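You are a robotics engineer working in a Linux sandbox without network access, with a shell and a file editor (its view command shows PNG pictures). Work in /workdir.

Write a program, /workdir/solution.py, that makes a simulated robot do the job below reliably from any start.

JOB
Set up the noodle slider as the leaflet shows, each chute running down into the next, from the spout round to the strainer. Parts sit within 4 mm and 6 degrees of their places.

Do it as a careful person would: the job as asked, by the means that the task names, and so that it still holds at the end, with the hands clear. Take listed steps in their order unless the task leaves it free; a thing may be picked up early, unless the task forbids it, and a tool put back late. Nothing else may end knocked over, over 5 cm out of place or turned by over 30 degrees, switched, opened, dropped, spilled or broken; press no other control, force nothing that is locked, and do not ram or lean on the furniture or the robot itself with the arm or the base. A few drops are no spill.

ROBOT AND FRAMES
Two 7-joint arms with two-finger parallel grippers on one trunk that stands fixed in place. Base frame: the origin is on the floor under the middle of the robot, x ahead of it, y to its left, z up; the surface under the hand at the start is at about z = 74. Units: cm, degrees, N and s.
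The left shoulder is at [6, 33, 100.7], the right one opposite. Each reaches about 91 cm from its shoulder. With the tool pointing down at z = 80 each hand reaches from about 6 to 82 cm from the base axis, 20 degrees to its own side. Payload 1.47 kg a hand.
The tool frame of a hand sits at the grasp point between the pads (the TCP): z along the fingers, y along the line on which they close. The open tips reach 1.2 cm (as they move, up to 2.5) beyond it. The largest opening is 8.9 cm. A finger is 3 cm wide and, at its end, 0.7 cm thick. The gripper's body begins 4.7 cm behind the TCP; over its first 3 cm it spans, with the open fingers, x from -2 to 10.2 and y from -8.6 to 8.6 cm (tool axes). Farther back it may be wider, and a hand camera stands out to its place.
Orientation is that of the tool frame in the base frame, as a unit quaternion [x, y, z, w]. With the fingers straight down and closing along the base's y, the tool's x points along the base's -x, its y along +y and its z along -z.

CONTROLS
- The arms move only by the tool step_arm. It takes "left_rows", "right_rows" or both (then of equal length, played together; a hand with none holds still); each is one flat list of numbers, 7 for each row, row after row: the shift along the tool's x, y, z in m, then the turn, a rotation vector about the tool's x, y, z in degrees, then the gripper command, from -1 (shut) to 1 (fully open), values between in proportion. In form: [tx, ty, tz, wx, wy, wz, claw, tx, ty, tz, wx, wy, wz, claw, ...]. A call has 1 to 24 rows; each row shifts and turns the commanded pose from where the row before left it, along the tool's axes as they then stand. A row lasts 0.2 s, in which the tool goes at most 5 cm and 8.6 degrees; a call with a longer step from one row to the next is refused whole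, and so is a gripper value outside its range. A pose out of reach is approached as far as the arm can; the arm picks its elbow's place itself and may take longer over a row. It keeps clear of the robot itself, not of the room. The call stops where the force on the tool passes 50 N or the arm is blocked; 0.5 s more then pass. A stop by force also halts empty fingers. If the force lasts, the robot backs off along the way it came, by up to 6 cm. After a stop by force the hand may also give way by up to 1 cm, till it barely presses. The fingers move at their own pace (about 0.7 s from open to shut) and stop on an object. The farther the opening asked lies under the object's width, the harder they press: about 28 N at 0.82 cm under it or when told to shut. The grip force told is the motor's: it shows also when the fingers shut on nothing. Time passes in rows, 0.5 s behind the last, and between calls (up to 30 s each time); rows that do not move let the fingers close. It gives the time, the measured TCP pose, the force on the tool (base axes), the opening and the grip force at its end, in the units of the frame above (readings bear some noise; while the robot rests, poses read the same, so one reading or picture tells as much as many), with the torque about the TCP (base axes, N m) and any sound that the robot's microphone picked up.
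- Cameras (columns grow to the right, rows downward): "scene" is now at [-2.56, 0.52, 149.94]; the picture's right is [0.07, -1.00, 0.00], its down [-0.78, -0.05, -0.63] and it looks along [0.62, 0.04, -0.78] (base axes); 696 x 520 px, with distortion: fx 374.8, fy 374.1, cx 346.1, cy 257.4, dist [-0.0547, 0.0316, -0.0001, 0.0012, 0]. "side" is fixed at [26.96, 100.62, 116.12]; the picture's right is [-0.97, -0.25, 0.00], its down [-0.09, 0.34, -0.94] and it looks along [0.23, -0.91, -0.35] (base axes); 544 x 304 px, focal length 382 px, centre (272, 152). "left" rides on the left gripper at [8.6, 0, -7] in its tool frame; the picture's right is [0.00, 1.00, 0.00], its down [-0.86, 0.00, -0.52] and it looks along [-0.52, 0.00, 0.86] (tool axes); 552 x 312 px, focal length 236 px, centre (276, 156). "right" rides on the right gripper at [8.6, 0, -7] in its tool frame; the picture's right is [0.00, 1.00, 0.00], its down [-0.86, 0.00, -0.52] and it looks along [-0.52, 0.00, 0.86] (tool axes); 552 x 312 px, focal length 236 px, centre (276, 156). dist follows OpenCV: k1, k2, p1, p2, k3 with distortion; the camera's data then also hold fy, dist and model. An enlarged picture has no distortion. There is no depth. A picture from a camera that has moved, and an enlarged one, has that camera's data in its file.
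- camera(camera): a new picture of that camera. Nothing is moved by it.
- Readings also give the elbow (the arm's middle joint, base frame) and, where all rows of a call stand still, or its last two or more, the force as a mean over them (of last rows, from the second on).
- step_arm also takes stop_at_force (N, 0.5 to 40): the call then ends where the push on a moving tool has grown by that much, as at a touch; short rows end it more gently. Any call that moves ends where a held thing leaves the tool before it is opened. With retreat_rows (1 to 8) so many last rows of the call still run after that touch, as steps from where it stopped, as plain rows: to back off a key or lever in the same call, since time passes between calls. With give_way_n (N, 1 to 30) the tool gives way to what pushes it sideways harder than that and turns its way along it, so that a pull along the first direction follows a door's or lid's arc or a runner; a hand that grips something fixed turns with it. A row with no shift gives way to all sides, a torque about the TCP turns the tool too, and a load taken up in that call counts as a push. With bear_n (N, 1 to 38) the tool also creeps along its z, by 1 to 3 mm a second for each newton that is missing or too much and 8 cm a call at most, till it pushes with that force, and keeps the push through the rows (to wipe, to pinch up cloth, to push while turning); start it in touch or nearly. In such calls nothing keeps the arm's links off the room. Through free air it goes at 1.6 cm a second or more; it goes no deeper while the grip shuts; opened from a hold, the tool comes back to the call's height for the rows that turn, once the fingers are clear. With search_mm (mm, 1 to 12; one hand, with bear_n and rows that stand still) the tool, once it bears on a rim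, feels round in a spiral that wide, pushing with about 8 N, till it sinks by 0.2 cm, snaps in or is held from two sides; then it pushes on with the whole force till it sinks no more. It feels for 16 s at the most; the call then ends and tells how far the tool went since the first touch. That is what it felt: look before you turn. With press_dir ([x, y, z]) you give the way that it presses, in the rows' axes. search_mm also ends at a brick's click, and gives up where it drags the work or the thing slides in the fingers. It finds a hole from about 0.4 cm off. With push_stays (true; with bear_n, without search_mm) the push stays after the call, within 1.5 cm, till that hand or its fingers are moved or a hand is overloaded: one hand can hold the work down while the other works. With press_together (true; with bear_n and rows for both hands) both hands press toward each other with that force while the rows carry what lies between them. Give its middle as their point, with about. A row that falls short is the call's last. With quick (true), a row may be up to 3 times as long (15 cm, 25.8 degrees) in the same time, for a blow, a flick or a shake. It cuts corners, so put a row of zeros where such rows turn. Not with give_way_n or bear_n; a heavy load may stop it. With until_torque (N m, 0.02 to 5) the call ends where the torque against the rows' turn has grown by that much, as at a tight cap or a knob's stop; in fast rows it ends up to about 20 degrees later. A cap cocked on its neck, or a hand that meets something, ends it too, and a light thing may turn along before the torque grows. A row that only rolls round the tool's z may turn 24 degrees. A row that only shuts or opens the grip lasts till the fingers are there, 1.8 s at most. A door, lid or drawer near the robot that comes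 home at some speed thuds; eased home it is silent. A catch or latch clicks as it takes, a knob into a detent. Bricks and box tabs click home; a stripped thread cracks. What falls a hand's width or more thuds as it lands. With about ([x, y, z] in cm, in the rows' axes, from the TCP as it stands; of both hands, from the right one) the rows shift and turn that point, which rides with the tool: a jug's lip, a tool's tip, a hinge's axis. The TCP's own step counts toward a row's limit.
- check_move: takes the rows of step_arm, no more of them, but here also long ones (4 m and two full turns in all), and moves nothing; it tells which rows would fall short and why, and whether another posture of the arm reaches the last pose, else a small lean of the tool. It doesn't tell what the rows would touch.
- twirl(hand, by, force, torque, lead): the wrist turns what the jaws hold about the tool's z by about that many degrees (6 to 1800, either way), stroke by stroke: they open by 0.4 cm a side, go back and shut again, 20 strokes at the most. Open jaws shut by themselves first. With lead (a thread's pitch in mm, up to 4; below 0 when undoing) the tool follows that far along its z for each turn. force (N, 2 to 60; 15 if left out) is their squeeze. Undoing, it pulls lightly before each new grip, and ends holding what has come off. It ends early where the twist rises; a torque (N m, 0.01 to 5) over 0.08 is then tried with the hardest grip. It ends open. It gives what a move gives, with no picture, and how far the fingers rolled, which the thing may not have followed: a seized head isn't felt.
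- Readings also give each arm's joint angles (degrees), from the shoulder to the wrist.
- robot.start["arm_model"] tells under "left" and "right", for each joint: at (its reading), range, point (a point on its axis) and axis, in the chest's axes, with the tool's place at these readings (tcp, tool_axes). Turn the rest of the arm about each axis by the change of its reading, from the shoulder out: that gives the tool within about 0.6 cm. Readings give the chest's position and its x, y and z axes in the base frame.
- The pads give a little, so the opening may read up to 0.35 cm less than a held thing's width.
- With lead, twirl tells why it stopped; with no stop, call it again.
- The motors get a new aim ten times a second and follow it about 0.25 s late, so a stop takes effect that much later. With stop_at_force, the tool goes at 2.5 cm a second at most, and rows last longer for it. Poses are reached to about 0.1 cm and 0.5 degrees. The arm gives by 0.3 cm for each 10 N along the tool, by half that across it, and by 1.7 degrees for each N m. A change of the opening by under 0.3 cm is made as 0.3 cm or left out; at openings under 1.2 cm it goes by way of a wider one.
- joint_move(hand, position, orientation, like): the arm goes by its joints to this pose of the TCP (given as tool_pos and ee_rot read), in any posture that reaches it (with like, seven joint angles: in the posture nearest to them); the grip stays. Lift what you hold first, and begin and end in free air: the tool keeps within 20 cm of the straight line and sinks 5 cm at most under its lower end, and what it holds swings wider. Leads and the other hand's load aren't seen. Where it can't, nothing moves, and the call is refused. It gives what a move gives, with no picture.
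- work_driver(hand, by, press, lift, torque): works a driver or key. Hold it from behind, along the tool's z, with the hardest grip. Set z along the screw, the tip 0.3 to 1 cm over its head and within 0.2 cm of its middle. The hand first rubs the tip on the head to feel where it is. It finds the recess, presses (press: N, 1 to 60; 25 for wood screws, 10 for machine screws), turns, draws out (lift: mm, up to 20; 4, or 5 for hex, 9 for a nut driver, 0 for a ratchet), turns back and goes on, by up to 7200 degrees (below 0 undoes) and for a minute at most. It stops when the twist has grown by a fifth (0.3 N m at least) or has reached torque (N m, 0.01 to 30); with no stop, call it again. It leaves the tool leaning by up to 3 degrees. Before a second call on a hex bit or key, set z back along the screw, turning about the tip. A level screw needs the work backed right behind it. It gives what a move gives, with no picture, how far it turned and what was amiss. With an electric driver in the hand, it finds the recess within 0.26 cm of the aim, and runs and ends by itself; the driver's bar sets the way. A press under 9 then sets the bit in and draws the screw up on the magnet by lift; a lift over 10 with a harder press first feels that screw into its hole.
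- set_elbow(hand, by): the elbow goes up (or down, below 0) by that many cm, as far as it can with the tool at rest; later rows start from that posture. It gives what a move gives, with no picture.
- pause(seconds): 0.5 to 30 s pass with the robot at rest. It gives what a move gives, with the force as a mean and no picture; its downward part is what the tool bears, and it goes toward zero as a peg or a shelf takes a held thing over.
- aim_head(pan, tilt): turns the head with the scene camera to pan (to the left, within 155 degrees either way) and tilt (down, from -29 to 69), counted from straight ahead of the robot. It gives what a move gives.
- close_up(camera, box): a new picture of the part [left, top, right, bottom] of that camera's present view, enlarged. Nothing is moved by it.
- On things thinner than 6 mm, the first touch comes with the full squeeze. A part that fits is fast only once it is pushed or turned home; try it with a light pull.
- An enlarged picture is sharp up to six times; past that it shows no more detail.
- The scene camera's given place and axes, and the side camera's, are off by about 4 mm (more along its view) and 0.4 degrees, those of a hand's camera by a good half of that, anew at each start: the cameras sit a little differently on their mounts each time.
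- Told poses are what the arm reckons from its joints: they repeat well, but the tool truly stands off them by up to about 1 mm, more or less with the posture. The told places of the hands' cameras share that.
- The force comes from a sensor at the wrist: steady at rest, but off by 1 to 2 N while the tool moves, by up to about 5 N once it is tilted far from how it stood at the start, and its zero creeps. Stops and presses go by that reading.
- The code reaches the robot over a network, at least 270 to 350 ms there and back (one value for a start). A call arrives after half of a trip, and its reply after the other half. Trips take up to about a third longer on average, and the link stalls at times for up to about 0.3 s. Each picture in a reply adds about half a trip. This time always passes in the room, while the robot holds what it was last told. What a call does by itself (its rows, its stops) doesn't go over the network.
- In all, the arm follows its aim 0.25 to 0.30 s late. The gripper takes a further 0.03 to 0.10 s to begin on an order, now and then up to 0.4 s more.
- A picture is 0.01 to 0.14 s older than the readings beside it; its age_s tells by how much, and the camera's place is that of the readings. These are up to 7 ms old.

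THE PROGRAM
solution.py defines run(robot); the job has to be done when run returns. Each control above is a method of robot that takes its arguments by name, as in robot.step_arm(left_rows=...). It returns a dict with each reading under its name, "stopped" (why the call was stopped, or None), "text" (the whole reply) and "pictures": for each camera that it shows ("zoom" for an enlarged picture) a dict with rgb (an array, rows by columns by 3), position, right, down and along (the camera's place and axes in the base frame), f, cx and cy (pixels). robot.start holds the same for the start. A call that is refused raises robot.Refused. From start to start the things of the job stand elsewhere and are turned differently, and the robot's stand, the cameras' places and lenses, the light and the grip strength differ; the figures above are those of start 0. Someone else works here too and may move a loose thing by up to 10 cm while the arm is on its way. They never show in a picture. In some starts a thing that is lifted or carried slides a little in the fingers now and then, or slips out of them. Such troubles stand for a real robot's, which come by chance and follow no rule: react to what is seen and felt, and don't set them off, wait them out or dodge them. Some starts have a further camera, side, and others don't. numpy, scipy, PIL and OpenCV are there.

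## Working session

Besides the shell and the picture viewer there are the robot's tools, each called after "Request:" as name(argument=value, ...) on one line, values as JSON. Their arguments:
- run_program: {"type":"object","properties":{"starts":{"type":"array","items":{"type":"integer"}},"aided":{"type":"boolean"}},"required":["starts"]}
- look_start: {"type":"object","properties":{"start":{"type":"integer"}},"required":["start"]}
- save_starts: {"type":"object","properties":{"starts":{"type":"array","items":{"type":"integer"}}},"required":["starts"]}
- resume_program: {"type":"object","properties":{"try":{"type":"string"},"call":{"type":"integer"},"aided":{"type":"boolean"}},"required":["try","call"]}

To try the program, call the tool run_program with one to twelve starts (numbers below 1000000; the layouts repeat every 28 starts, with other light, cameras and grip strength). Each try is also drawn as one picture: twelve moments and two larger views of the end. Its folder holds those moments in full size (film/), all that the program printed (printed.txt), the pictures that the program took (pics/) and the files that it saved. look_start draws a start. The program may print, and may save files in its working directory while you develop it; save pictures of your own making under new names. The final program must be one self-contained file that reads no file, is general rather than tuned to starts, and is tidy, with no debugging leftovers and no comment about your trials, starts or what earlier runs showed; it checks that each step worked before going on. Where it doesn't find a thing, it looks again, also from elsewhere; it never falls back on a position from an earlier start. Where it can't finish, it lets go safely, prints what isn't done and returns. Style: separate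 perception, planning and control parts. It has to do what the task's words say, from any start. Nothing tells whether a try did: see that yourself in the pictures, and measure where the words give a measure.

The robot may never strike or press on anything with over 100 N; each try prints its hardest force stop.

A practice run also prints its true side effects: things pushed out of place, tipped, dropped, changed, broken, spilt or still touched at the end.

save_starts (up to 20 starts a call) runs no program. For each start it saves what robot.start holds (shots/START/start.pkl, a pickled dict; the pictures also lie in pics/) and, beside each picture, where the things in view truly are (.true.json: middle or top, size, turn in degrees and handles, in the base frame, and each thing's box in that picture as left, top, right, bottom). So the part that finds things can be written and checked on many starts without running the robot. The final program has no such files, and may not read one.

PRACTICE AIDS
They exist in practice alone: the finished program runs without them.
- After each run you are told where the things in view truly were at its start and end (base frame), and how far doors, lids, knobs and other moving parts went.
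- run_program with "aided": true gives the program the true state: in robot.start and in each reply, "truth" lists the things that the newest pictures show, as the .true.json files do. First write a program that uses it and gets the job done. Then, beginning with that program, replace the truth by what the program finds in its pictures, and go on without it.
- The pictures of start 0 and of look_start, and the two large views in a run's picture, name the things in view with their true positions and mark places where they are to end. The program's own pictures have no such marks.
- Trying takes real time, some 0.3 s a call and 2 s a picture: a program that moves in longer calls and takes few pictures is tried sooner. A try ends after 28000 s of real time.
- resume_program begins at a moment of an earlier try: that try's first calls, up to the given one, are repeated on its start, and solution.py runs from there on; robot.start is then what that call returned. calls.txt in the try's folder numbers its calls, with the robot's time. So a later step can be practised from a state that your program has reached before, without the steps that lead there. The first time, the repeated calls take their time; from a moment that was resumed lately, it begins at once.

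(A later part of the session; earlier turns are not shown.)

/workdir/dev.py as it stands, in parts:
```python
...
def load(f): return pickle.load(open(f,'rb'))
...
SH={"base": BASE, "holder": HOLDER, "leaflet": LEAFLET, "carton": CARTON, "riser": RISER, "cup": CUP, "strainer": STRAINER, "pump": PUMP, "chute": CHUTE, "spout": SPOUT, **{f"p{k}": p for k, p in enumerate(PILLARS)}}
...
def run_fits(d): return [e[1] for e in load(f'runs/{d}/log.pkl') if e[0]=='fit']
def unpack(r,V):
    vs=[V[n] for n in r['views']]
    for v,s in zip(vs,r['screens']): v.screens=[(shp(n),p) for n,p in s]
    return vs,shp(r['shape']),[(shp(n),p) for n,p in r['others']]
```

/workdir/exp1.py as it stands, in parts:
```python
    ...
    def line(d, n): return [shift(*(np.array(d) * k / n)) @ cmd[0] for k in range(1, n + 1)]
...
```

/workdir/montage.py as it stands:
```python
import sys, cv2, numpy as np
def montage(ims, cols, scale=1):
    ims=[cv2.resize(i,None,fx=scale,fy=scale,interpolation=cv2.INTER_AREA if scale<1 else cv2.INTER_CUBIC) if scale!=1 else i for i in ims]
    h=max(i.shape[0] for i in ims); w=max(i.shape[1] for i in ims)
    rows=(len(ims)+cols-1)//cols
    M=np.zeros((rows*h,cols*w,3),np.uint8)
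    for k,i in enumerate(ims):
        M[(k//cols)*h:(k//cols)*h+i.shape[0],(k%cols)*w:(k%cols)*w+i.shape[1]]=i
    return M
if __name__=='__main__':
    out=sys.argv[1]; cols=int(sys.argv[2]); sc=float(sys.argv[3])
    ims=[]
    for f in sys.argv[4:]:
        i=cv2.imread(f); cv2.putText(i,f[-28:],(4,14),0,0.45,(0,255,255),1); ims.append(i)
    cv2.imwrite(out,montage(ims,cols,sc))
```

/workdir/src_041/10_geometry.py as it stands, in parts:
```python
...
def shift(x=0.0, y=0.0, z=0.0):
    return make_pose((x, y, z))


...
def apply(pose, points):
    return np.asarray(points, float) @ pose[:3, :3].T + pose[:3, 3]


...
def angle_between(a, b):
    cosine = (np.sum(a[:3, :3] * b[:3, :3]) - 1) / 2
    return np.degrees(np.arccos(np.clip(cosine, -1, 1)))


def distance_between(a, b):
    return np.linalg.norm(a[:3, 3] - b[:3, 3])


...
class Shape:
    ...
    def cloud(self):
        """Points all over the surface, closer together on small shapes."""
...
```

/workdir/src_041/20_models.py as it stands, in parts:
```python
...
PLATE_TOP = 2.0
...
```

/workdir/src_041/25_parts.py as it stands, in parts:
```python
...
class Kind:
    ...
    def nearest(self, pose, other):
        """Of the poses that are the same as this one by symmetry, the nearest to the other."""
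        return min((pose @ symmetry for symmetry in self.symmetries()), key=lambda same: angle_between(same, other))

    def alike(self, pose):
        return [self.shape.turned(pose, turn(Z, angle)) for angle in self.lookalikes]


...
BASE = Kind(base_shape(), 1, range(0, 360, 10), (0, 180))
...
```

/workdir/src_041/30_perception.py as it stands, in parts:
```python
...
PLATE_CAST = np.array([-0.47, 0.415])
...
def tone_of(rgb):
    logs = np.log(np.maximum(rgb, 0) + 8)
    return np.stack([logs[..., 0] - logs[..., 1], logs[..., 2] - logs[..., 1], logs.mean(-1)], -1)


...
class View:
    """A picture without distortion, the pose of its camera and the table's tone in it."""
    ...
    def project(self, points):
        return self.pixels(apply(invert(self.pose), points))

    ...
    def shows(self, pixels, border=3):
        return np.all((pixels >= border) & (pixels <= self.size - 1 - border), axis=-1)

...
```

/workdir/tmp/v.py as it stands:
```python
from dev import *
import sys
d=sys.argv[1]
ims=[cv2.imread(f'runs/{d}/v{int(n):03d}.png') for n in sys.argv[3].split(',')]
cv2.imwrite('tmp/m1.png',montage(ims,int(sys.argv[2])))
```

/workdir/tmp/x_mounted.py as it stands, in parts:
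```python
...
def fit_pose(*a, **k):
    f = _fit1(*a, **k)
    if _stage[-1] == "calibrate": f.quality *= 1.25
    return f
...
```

```bash
cd /workdir && cat > tmp/e1.py <<'E'
from dev import *
import sys
runs=sorted(d.split('/')[1] for d in glob.glob('runs/0[34]*/log.pkl') if d[5:8] in ('036','037','038','039','040','046'))
def views_of(d,ns):
    out={}
    for e in load(f'runs/{d}/log.pkl'):
        if e[0]=='view' and e[1] in ns:
            _,n,cam,f,mid,pose,tone,err=e
            v=View({'rgb':cv2.imread(f'runs/{d}/v{n:03d}.png')[:,:,::-1],'f':f,'cx':mid[0]+.5,'cy':mid[1]+.5},pose,tone); v.camera=cam; v.error=err; out[n]=v
    return out
if __name__=='__main__':
  for d in runs:
    F=[r for r in run_fits(d) if r['stage']=='calibrate']
    r=F[-1]; V=views_of(d,r['views']); vs,S,o=unpack(r,V)
    if vs[0].camera!='scene': continue
    seen=F[0]['guess']; sp=r['spread']
    a=fit_pose(vs,S,seen,sp,o); b=fit_pose(vs,S,r['pose'],sp,o); c=fit_pose(vs,S,a.pose,sp,o)
    print(d,'old %.2f/%.2f'%(r['quality'],r['support']),'refit %.2f/%.2f'%(b.quality,b.support),'seen %.2f/%.2f'%(a.quality,a.support),'refit %.2f/%.2f'%(c.quality,c.support),'%.2f'%distance_between(a.pose,r['pose']),flush=True)
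E
cat > tmp/e2.py <<'E'
from e1 import *
for d in runs:
    F=[r for r in run_fits(d) if r['stage']=='measure' and r['shape'] in ('p0','p1','p2','p3','riser') and r['spread'][-1]==10]
    groups={}
    for r in F: groups.setdefault(tuple(r['views']),[]).append(r)
    V=views_of(d,{n for k in groups for n in k}); line=[]
    for k,rs in groups.items():
        r=max(rs,key=lambda r:r['support']); vs,S,o=unpack(r,V); kind=SH[r['shape']]
        fs=[fit_pose(vs,S,g,r['spread'],o,g@shift(*S.centre)) for g in kind.alike(r['pose'])]
        b=max(fs,key=lambda f:f.support); ang=angle_between(kind.nearest(b.pose,r['pose']),r['pose'])
        rival=max([f.support for f in fs if angle_between(kind.nearest(f.pose,b.pose),b.pose)>8],default=0)
        line.append('%s:%.2f'%(r['shape'],rival/b.support)+('' if ang<3 else '[v%d %.0fdeg s%.2f>%.2f]'%(k[0],ang,r['support'],b.support)))
    print(d,*line,flush=True)
E
(./py tmp/e1.py > tmp/e1.txt 2>&1 &) ; timeout 560 ./py tmp/e2.py > tmp/e2.txt 2>&1; cat tmp/e1.txt | cut -c1-100; cat tmp/e2.txt
```

```text
036_start28 old 0.84/0.65 refit 0.85/0.65 seen 0.84/0.65 refit 0.84/0.65 0.00
036_start29 old 0.85/0.66 refit 0.86/0.65 seen 0.86/0.66 refit 0.86/0.66 0.00
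036_start30 old 0.81/0.65 refit 0.82/0.65 seen 0.81/0.65 refit 0.82/0.65 0.00
036_start31 old 0.86/0.65 refit 0.86/0.65 seen 0.87/0.65 refit 0.86/0.66 0.00
036_start32 old 0.81/0.61 refit 0.81/0.61 seen 0.81/0.61 refit 0.81/0.61 0.00
036_start33 old 0.81/0.64 refit 0.82/0.64 seen 0.82/0.64 refit 0.81/0.64 0.00
036_start34 old 0.86/0.64 refit 0.85/0.64 seen 0.86/0.64 refit 0.86/0.65 0.00
036_start35 old 0.84/0.64 refit 0.84/0.64 seen 0.83/0.64 refit 0.84/0.64 0.00
036_start36 old 0.80/0.63 refit 0.81/0.63 seen 0.80/0.63 refit 0.81/0.63 0.00
036_start37 old 0.83/0.65 refit 0.83/0.65 seen 0.83/0.65 refit 0.83/0.65 0.00
036_start38 old 0.84/0.65 refit 0.85/0.65 seen 0.85/0.66 refit 0.85/0.66 0.01
036_start39 old 0.86/0.66 refit 0.86/0.67 seen 0.86/0.67 refit 0.86/0.67 0.00
037_start29 old 0.85/0.66 refit 0.85/0.65 seen 0.86/0.66 refit 0.85/0.66 0.00
037_start31 old 0.86/0.66 refit 0.86/0.66 seen 0.86/0.66 refit 0.86/0.66 0.00
037_start34 old 0.86/0.65 refit 0.87/0.65 seen 0.86/0.64 refit 0.86/0.65 0.00
037_start35 old 0.84/0.64 refit 0.84/0.64 seen 0.84/0.64 refit 0.84/0.64 0.00
037_start40 old 0.82/0.65 refit 0.82/0.65 seen 0.82/0.65 refit 0.82/0.65 0.00
037_start41 old 0.84/0.66 refit 0.83/0.66 seen 0.83/0.66 refit 0.83/0.66 0.00
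037_start56 old 0.83/0.65 refit 0.83/0.65 seen 0.83/0.65 refit 0.83/0.65 0.00
037_start58 old 0.82/0.64 refit 0.82/0.64 seen 0.82/0.64 refit 0.82/0.64 0.00
038_start29 old 0.85/0.66 refit 0.86/0.66 seen 0.85/0.66 refit 0.85/0.66 0.01
038_start3 old 0.86/0.64 refit 0.86/0.64 seen 0.86/0.64 refit 0.86/0.64 0.00
038_start34 old 0.86/0.64 refit 0.85/0.64 seen 0.85/0.64 refit 0.85/0.64 0.00
038_start40 old 0.82/0.64 refit 0.82/0.65 seen 0.82/0.64 refit 0.82/0.65 0.00
039_start57 old 0.87/0.66 refit 0.87/0.66 seen 0.87/0.66 refit 0.88/0.66 0.00
039_start59 old 0.84/0.65 refit 0.84/0.65 seen 0.84/0.65 refit 0.84/0.65 0.00
039_start60 old 0.87/0.63 refit 0.86/0.63 seen 0.87/0.63 refit 0.87/0.63 0.00
039_start61 old 0.87/0.66 refit 0.87/0.66 seen 0.87/0.66 refit 0.87/0.66 0.00
039_start62 old 0.81/0.60 refit 0.81/0.60 seen 0.81/0.60 refit 0.81/0.60 0.00
039_start63 old 0.84/0.63 refit 0.85/0.63 seen 0.85/0.63 refit 0.85/0.63 0.00
039_start64 old 0.81/0.62 refit 0.81/0.62 seen 0.81/0.62 refit 0.81/0.62 0.01
039_start65 old 0.80/0.64 refit 0.80/0.64 seen 0.80/0.64 refit 0.81/0.64 0.00
039_start66 old 0.86/0.66 refit 0.85/0.65 seen 0.85/0.65 refit 0.85/0.65 0.01
039_start67 old 0.82/0.65 refit 0.82/0.65 seen 0.82/0.65 refit 0.82/0.65 0.00
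039_start68 old 0.85/0.67 refit 0.84/0.67 seen 0.85/0.67 refit 0.84/0.67 0.00
039_start69 old 0.86/0.67 refit 0.86/0.67 seen 0.86/0.67 refit 0.86/0.67 0.00
040_start62 old 0.84/0.63 refit 0.84/0.64 seen 0.84/0.64 refit 0.84/0.63 0.00
040_start84 old 0.81/0.63 refit 0.81/0.63 seen 0.81/0.63 refit 0.81/0.63 0.00
040_start85 old 0.86/0.66 refit 0.87/0.66 seen 0.88/0.66 refit 0.87/0.66 0.00
040_start86 old 0.81/0.64 refit 0.81/0.64 seen 0.81/0.64 refit 0.81/0.64 0.01
040_start87 old 0.86/0.65 refit 0.86/0.65 seen 0.86/0.65 refit 0.86/0.65 0.00
040_start88 old 0.82/0.61 refit 0.82/0.61 seen 0.83/0.61 refit 0.82/0.61 0.00
040_start89 old 0.84/0.65 refit 0.85/0.65 seen 0.85/0.65 refit 0.85/0.65 0.00
040_start91 old 0.83/0.63 refit 0.82/0.63 seen 0.82/0.63 refit 0.82/0.63 0.00
040_start92 old 0.84/0.64 refit 0.84/0.64 seen 0.84/0.64 refit 0.84/0.64 0.00
040_start93 old 0.81/0.64 refit 0.81/0.64 seen 0.81/0.64 refit 0.81/0.64 0.00
040_start94 old 0.84/0.64 refit 0.84/0.65 seen 0.84/0.64 refit 0.84/0.64 0.00
040_start95 old 0.85/0.66 refit 0.86/0.66 seen 0.86/0.66 refit 0.85/0.66 0.01
046_start20 old 0.55/0.19 refit 0.55/0.19 seen 0.55/0.19 refit 0.55/0.19 0.01
046_start25 old 0.82/0.64 refit 0.82/0.64 seen 0.81/0.63 refit 0.82/0.64 0.01
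046_start47 old 0.88/0.67 refit 0.88/0.67 seen 0.88/0.67 refit 0.88/0.67 0.01
046_start48 old 0.89/0.63 refit 0.89/0.63 seen 0.89/0.63 refit 0.89/0.63 0.01
046_start52 old 0.85/0.62 refit 0.85/0.61 seen 0.84/0.62 refit 0.85/0.61 0.01
046_start76 old 0.90/0.62 refit 0.90/0.62 seen 0.89/0.62 refit 0.91/0.62 0.01
036_start28 p0:0.70 p3:0.81 p2:0.82 p1:0.90 riser:0.69
036_start29 p0:0.75 p3:0.83 p2:0.75 p1:0.79 riser:0.76
036_start30 p0:0.77 p3:0.79 p3:0.74 p3:0.76 p2:0.78 p1:0.80 riser:0.72
036_start31 p0:0.76 p3:0.81 p2:0.79 p1:0.81 riser:0.76
036_start32 p0:0.77 p0:0.73 p3:0.78 p2:0.83 p1:0.85 riser:0.65
036_start33 p0:0.74 p3:0.80 p2:0.79 p1:0.82 riser:0.72
036_start34 p0:0.73 p0:0.78 p0:0.75 p3:0.79 p3:0.70 p2:0.55[v153 33deg s0.02>0.04] p2:0.84 p1:0.79[v179 32deg s0.03>0.04] p1:0.75 riser:0.93[v279 7deg s0.10>0.16] riser:0.94
036_start35 p0:0.72 p3:0.79 p2:0.83 p1:0.86 riser:0.77
036_start36 p0:0.79 p3:0.80 p2:0.75 p1:0.75 riser:0.74
036_start37 p0:0.75 p3:0.86 p2:0.80 p1:0.86 riser:0.72
036_start38 p0:0.79 p3:0.81 p2:0.77 p1:0.79 riser:0.72
036_start39 p0:0.75 p3:0.86 p2:0.85 p1:0.84 riser:0.77
037_start29 p0:0.73 p3:0.80 p2:0.81 p1:0.86 riser:0.74
037_start31 p0:0.74 p3:0.82 p2:0.85 p1:0.83 riser:0.71
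037_start34 p0:0.74 p3:0.91 p2:0.84 p1:0.81 riser:0.76
037_start35 p0:0.75 p3:0.84 p2:0.83 p1:0.81 riser:0.72
037_start40 p0:0.82[v66 6deg s0.25>0.29] p0:0.78 p3:0.83 p2:0.85 p1:0.85 riser:0.75
037_start41 p0:0.73 p0:0.72 p3:0.83 p2:0.71 p1:0.88 riser:0.00
037_start56 p0:0.69 p3:0.79 p2:0.76 p1:0.84 riser:0.72
037_start58 p0:0.73 p0:0.75 p3:0.80 p2:0.76 p1:0.84 riser:0.73
038_start29
038_start3
038_start34
038_start40
039_start57 p0:0.00 p3:0.78 p2:0.82 p1:0.81 riser:0.00
039_start59 p0:0.76 p3:0.80 p2:0.75 p1:0.82 riser:0.73
039_start60 p0:0.79 p0:0.71 p3:0.83 p2:0.82 p1:0.81 riser:0.70
039_start61 p0:0.77 p3:0.83 p2:0.78 p1:0.00 riser:0.77
039_start62
039_start63 p0:0.75 p3:0.75 p2:0.82 p1:0.76 riser:0.00
039_start64 p0:0.75 p0:0.69 p0:0.77 p0:0.79 p0:0.74 p3:0.75 p2:0.75 p1:0.76 p3:0.94 p3:0.70 riser:0.70
039_start65 p0:0.74 p3:0.73 p2:0.78 p1:0.00 riser:0.74
039_start66 p0:0.81 p3:0.85 p2:0.84 p1:0.86 riser:0.72
039_start67 p0:0.75 p3:0.79 p2:0.69 p1:0.87 p1:0.84 p1:0.77 riser:0.73
039_start68 p0:0.77 p0:0.74 p3:0.78 p2:0.86 p1:0.86 riser:0.00
039_start69 p0:0.80 p0:0.75 p3:0.80 p2:0.74 p1:0.88 riser:0.72
040_start62 p0:0.75 p3:0.81 p2:0.79 p1:0.79 riser:0.77
040_start84 p0:0.78 p3:0.86 p2:0.79 p1:0.87 riser:0.74
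040_start85 p0:0.75 p3:0.80 p2:0.86 p1:0.84 riser:0.76
040_start86 p0:0.69 p3:0.80 p2:0.79 p1:0.89 riser:0.74
040_start87 p0:0.73 p3:0.79 p2:0.77 p1:0.84 riser:0.71
040_start88 p0:0.74 p3:0.84 p2:0.73 p1:0.78 riser:0.00
040_start89 p0:0.74 p3:0.82 p2:0.81 p1:0.86 riser:0.73 riser:0.00 riser:0.74
040_start91 p0:0.71 p3:0.78 p2:0.84 p1:0.82 riser:0.67
040_start92 p0:0.75 p3:0.79 p2:0.76 p1:0.79 riser:0.63
040_start93 p0:0.71 p3:0.85 p2:0.80 p1:0.84 riser:0.71
040_start94 p0:0.75 p3:0.84 p2:0.79 p1:0.88 riser:0.79
040_start95 p0:0.70 p3:0.81 p2:0.71 p1:0.00 riser:0.73
046_start20 p0:0.73[v70 30deg s0.36>0.51] p0:0.78[v71 27deg s0.41>0.52] p0:0.83[v117 39deg s0.19>0.33] p0:0.68[v118 41deg s0.28>0.41]
046_start25 p0:0.79 p3:0.83 p2:0.81 p1:0.85 riser:0.72
046_start47 p0:0.73 p0:0.70 p3:0.69 p2:0.76 p1:0.75 riser:0.62
046_start48 p0:0.71 p3:0.72 p2:0.72 p1:0.70 riser:0.62
046_start52 p0:0.79 p3:0.77 p2:0.82 p1:0.77 riser:0.72
046_start76 p0:0.69 p3:0.83 p2:0.72 p1:0.71 riser:0.68
```

```bash
cd /workdir && cat > tmp/e3.py <<'E'
from e1 import *
for d in runs[12::2]+['046_start20']:
    F=[r for r in run_fits(d) if r['stage']=='calibrate']
    r=F[-1]; V=views_of(d,r['views']+[1,2,3,4,r['views'][0]-1]); vs,S,o=unpack(r,V); v=vs[0]
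    plate=BASE.shape.cloud[np.isclose(BASE.shape.cloud[:, 2], PLATE_TOP)]
    px=v.project(apply(r['pose'],plate)); c,w=np.round(px[v.shows(px)]).astype(int).T
    t=np.median(tone_of(v.rgb[w,c]),axis=0)
    print(d,'tone',v.tone,'plate cast',t[:2]-PLATE_CAST,'diff',t-np.r_[PLATE_CAST,0]-v.tone,'wide',V[1].tone,V[3].tone)
v.tone=np.r_[t[:2]-PLATE_CAST,v.tone[2]]
f=fit_pose(vs,S,r['guess'],r['spread'],o); print(f.quality,f.support,f.pose[:3,3])
E
./py tmp/e3.py; ./py tmp/v.py 046_start20 2 1,3,17,20
```

```text
037_start29 tone [ 0.24 -0.29  4.33] plate cast [ 0.23 -0.3 ] diff [-0.01 -0.01  0.61] wide [ 0.25 -0.31  4.3 ] [ 0.25 -0.3   4.32]
037_start34 tone [ 0.27 -0.32  4.55] plate cast [ 0.28 -0.33] diff [ 0.   -0.01  0.67] wide [ 0.28 -0.33  4.54] [ 0.28 -0.33  4.54]
037_start40 tone [ 0.3  -0.34  4.34] plate cast [ 0.29 -0.34] diff [-0.    0.    0.62] wide [ 0.31 -0.36  4.32] [ 0.31 -0.35  4.38]
037_start56 tone [ 0.25 -0.31  4.44] plate cast [ 0.25 -0.31] diff [-0.   -0.    0.64] wide [ 0.26 -0.32  4.4 ] [ 0.25 -0.32  4.43]
038_start29 tone [ 0.24 -0.29  4.32] plate cast [ 0.23 -0.3 ] diff [-0.01 -0.01  0.61] wide [ 0.25 -0.31  4.3 ] [ 0.25 -0.3   4.32]
038_start34 tone [ 0.27 -0.32  4.55] plate cast [ 0.28 -0.33] diff [ 0.   -0.01  0.66] wide [ 0.28 -0.33  4.54] [ 0.28 -0.33  4.54]
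039_start57 tone [ 0.28 -0.38  4.34] plate cast [ 0.27 -0.37] diff [-0.01  0.    0.62] wide [ 0.29 -0.39  4.31] [ 0.28 -0.38  4.33]
039_start60 tone [ 0.26 -0.32  4.42] plate cast [ 0.26 -0.33] diff [ 0.   -0.01  0.68] wide [ 0.28 -0.34  4.42] [ 0.27 -0.33  4.4 ]
039_start62 tone [ 0.25 -0.33  4.36] plate cast [ 0.25 -0.33] diff [ 0.   -0.    0.66] wide [ 0.26 -0.35  4.37] [ 0.25 -0.34  4.37]
039_start64 tone [ 0.26 -0.37  4.45] plate cast [ 0.26 -0.37] diff [ 0.   -0.    0.65] wide [ 0.27 -0.39  4.43] [ 0.26 -0.38  4.44]
039_start66 tone [ 0.34 -0.39  4.38] plate cast [ 0.33 -0.38] diff [-0.01  0.01  0.59] wide [ 0.34 -0.4   4.3 ] [ 0.34 -0.39  4.34]
039_start68 tone [ 0.23 -0.34  4.38] plate cast [ 0.23 -0.35] diff [ 0.   -0.    0.63] wide [ 0.24 -0.36  4.39] [ 0.24 -0.36  4.45]
040_start62 tone [ 0.24 -0.33  4.33] plate cast [ 0.25 -0.33] diff [ 0.   -0.01  0.68] wide [ 0.26 -0.35  4.37] [ 0.25 -0.34  4.37]
040_start85 tone [ 0.24 -0.33  4.34] plate cast [ 0.23 -0.33] diff [-0.01 -0.    0.62] wide [ 0.25 -0.34  4.32] [ 0.25 -0.34  4.34]
040_start87 tone [ 0.22 -0.31  4.34] plate cast [ 0.21 -0.32] diff [-0.01 -0.    0.63] wide [ 0.23 -0.33  4.31] [ 0.23 -0.32  4.33]
040_start89 tone [ 0.31 -0.41  4.45] plate cast [ 0.31 -0.4 ] diff [0.   0.01 0.65] wide [ 0.32 -0.42  4.4 ] [ 0.32 -0.41  4.43]
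040_start92 tone [ 0.18 -0.26  4.36] plate cast [ 0.18 -0.27] diff [-0.01 -0.01  0.68] wide [ 0.19 -0.28  4.33] [ 0.19 -0.27  4.34]
040_start94 tone [ 0.21 -0.26  4.41] plate cast [ 0.2  -0.27] diff [-0.01 -0.01  0.59] wide [ 0.22 -0.27  4.35] [ 0.21 -0.27  4.38]
046_start20 tone [ 0.23 -0.41  4.01] plate cast [ 0.12 -0.26] diff [-0.12  0.15  1.02] wide [ 0.24 -0.42  4.05] [ 0.24 -0.42  4.08]
046_start47 tone [ 0.22 -0.31  4.33] plate cast [ 0.2  -0.31] diff [-0.01 -0.    0.59] wide [ 0.23 -0.32  4.31] [ 0.23 -0.32  4.38]
046_start52 tone [ 0.29 -0.39  4.33] plate cast [ 0.29 -0.38] diff [-0.    0.01  0.62] wide [ 0.3  -0.4   4.36] [ 0.3  -0.39  4.44]
046_start20 tone [ 0.23 -0.41  4.01] plate cast [ 0.12 -0.26] diff [-0.12  0.15  1.02] wide [ 0.24 -0.42  4.05] [ 0.24 -0.42  4.08]
0.7892199351416879 0.5141861427676705 [ 65.69 -20.05  74.28]
```

View /workdir/tmp/m1.png

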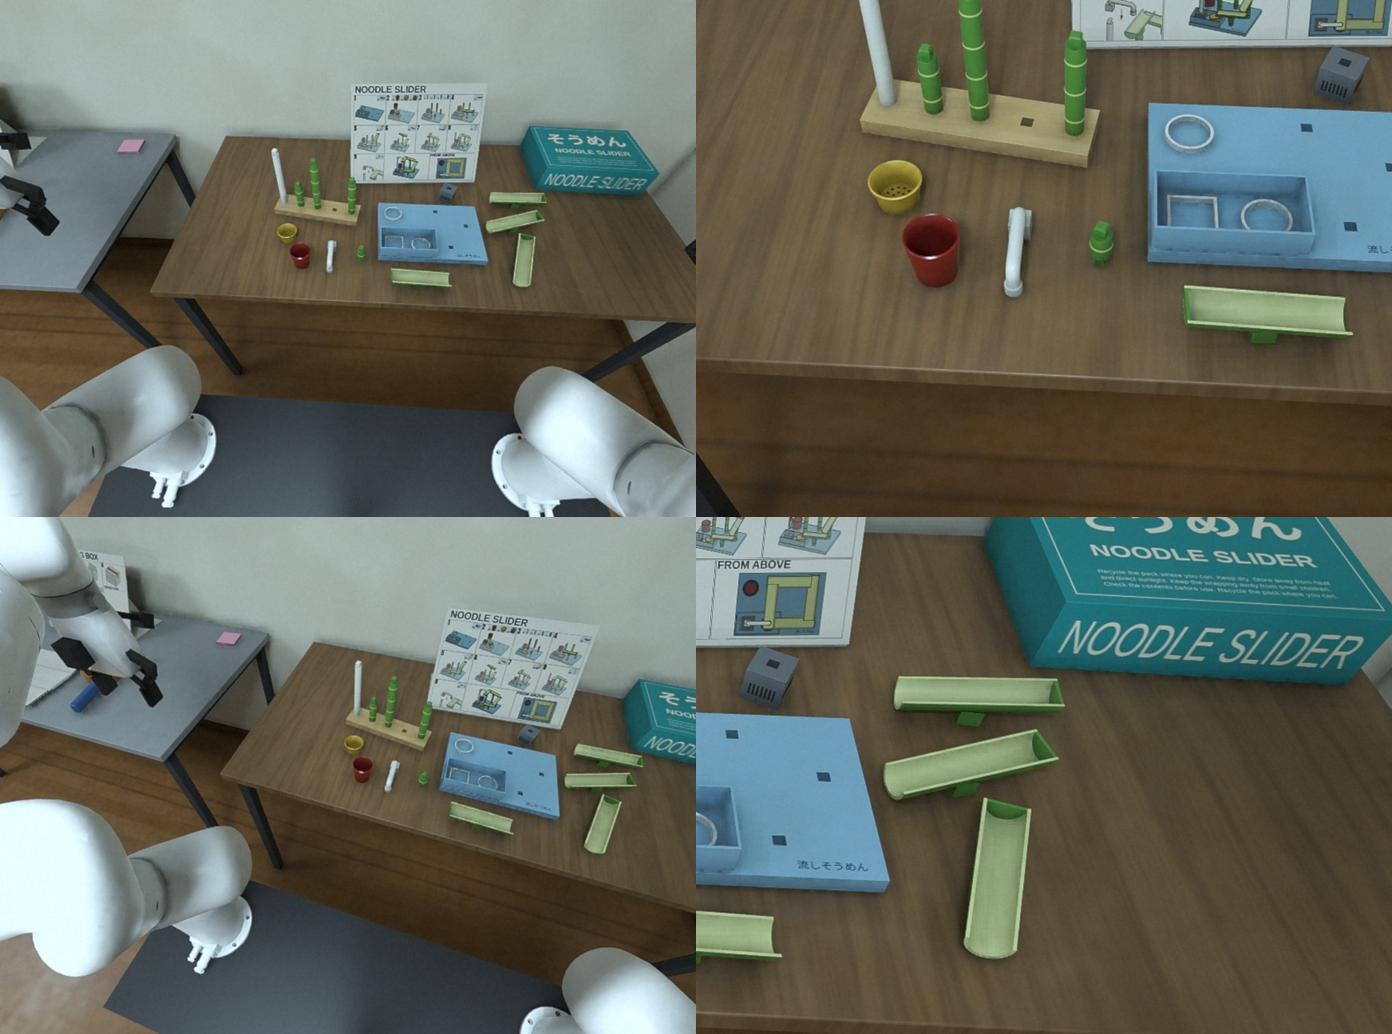

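Request:
save_starts(starts=[300,328,356,384,412,440,468,496,524,552,580,608,299,327,355,383,411,439,467,495])

```text
shots/300: start.pkl, pics/000_scene.true.json, pics/000_right.true.json, pics/000_left.true.json, pics/000_side.true.json
shots/328: start.pkl, pics/000_scene.true.json, pics/000_right.true.json, pics/000_left.true.json, pics/000_side.true.json
shots/356: start.pkl, pics/000_scene.true.json, pics/000_right.true.json, pics/000_left.true.json, pics/000_side.true.json
shots/384: start.pkl, pics/000_scene.true.json, pics/000_right.true.json, pics/000_left.true.json, pics/000_side.true.json
shots/412: start.pkl, pics/000_scene.true.json, pics/000_right.true.json, pics/000_left.true.json, pics/000_side.true.json
shots/440: start.pkl, pics/000_scene.true.json, pics/000_right.true.json, pics/000_left.true.json, pics/000_side.true.json
shots/468: start.pkl, pics/000_scene.true.json, pics/000_right.true.json, pics/000_left.true.json, pics/000_side.true.json
shots/496: start.pkl, pics/000_scene.true.json, pics/000_right.true.json, pics/000_left.true.json, pics/000_side.true.json
shots/524: start.pkl, pics/000_scene.true.json, pics/000_right.true.json, pics/000_left.true.json, pics/000_side.true.json
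shots/552: start.pkl, pics/000_scene.true.json, pics/000_right.true.json, pics/000_left.true.json, pics/000_side.true.json
shots/580: start.pkl, pics/000_scene.true.json, pics/000_right.true.json, pics/000_left.true.json, pics/000_side.true.json
shots/608: start.pkl, pics/000_scene.true.json, pics/000_right.true.json, pics/000_left.true.json, pics/000_side.true.json
shots/299: start.pkl, pics/000_scene.true.json, pics/000_right.true.json, pics/000_left.true.json, pics/000_side.true.json
shots/327: start.pkl, pics/000_scene.true.json, pics/000_right.true.json, pics/000_left.true.json, pics/000_side.true.json
shots/355: start.pkl, pics/000_scene.true.json, pics/000_right.true.json, pics/000_left.true.json, pics/000_side.true.json
shots/383: start.pkl, pics/000_scene.true.json, pics/000_right.true.json, pics/000_left.true.json, pics/000_side.true.json
shots/411: start.pkl, pics/000_scene.true.json, pics/000_right.true.json, pics/000_left.true.json, pics/000_side.true.json
shots/439: start.pkl, pics/000_scene.true.json, pics/000_right.true.json, pics/000_left.true.json, pics/000_side.true.json
shots/467: start.pkl, pics/000_scene.true.json, pics/000_right.true.json, pics/000_left.true.json, pics/000_side.true.json
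shots/495: start.pkl, pics/000_scene.true.json, pics/000_right.true.json, pics/000_left.true.json, pics/000_side.true.json
```

Request:
save_starts(starts=[636,664,692,720,748,776,804,832,523,551,579,607,304,332,360,388,291,292,293,289])

```text
shots/636: start.pkl, pics/000_scene.true.json, pics/000_right.true.json, pics/000_left.true.json, pics/000_side.true.json
shots/664: start.pkl, pics/000_scene.true.json, pics/000_right.true.json, pics/000_left.true.json, pics/000_side.true.json
shots/692: start.pkl, pics/000_scene.true.json, pics/000_right.true.json, pics/000_left.true.json, pics/000_side.true.json
shots/720: start.pkl, pics/000_scene.true.json, pics/000_right.true.json, pics/000_left.true.json, pics/000_side.true.json
shots/748: start.pkl, pics/000_scene.true.json, pics/000_right.true.json, pics/000_left.true.json, pics/000_side.true.json
shots/776: start.pkl, pics/000_scene.true.json, pics/000_right.true.json, pics/000_left.true.json, pics/000_side.true.json
shots/804: start.pkl, pics/000_scene.true.json, pics/000_right.true.json, pics/000_left.true.json, pics/000_side.true.json
shots/832: start.pkl, pics/000_scene.true.json, pics/000_right.true.json, pics/000_left.true.json, pics/000_side.true.json
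shots/523: start.pkl, pics/000_scene.true.json, pics/000_right.true.json, pics/000_left.true.json, pics/000_side.true.json
shots/551: start.pkl, pics/000_scene.true.json, pics/000_right.true.json, pics/000_left.true.json, pics/000_side.true.json
shots/579: start.pkl, pics/000_scene.true.json, pics/000_right.true.json, pics/000_left.true.json, pics/000_side.true.json
shots/607: start.pkl, pics/000_scene.true.json, pics/000_right.true.json, pics/000_left.true.json, pics/000_side.true.json
shots/304: start.pkl, pics/000_scene.true.json, pics/000_right.true.json, pics/000_left.true.json, pics/000_side.true.json
shots/332: start.pkl, pics/000_scene.true.json, pics/000_right.true.json, pics/000_left.true.json, pics/000_side.true.json
shots/360: start.pkl, pics/000_scene.true.json, pics/000_right.true.json, pics/000_left.true.json, pics/000_side.true.json
shots/388: start.pkl, pics/000_scene.true.json, pics/000_right.true.json, pics/000_left.true.json, pics/000_side.true.json
shots/291: start.pkl, pics/000_scene.true.json, pics/000_right.true.json, pics/000_left.true.json, pics/000_side.true.json
shots/292: start.pkl, pics/000_scene.true.json, pics/000_right.true.json, pics/000_left.true.json, pics/000_side.true.json
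shots/293: start.pkl, pics/000_scene.true.json, pics/000_right.true.json, pics/000_left.true.json, pics/000_side.true.json
shots/289: start.pkl, pics/000_scene.true.json, pics/000_right.true.json, pics/000_left.true.json, pics/000_side.true.json
```

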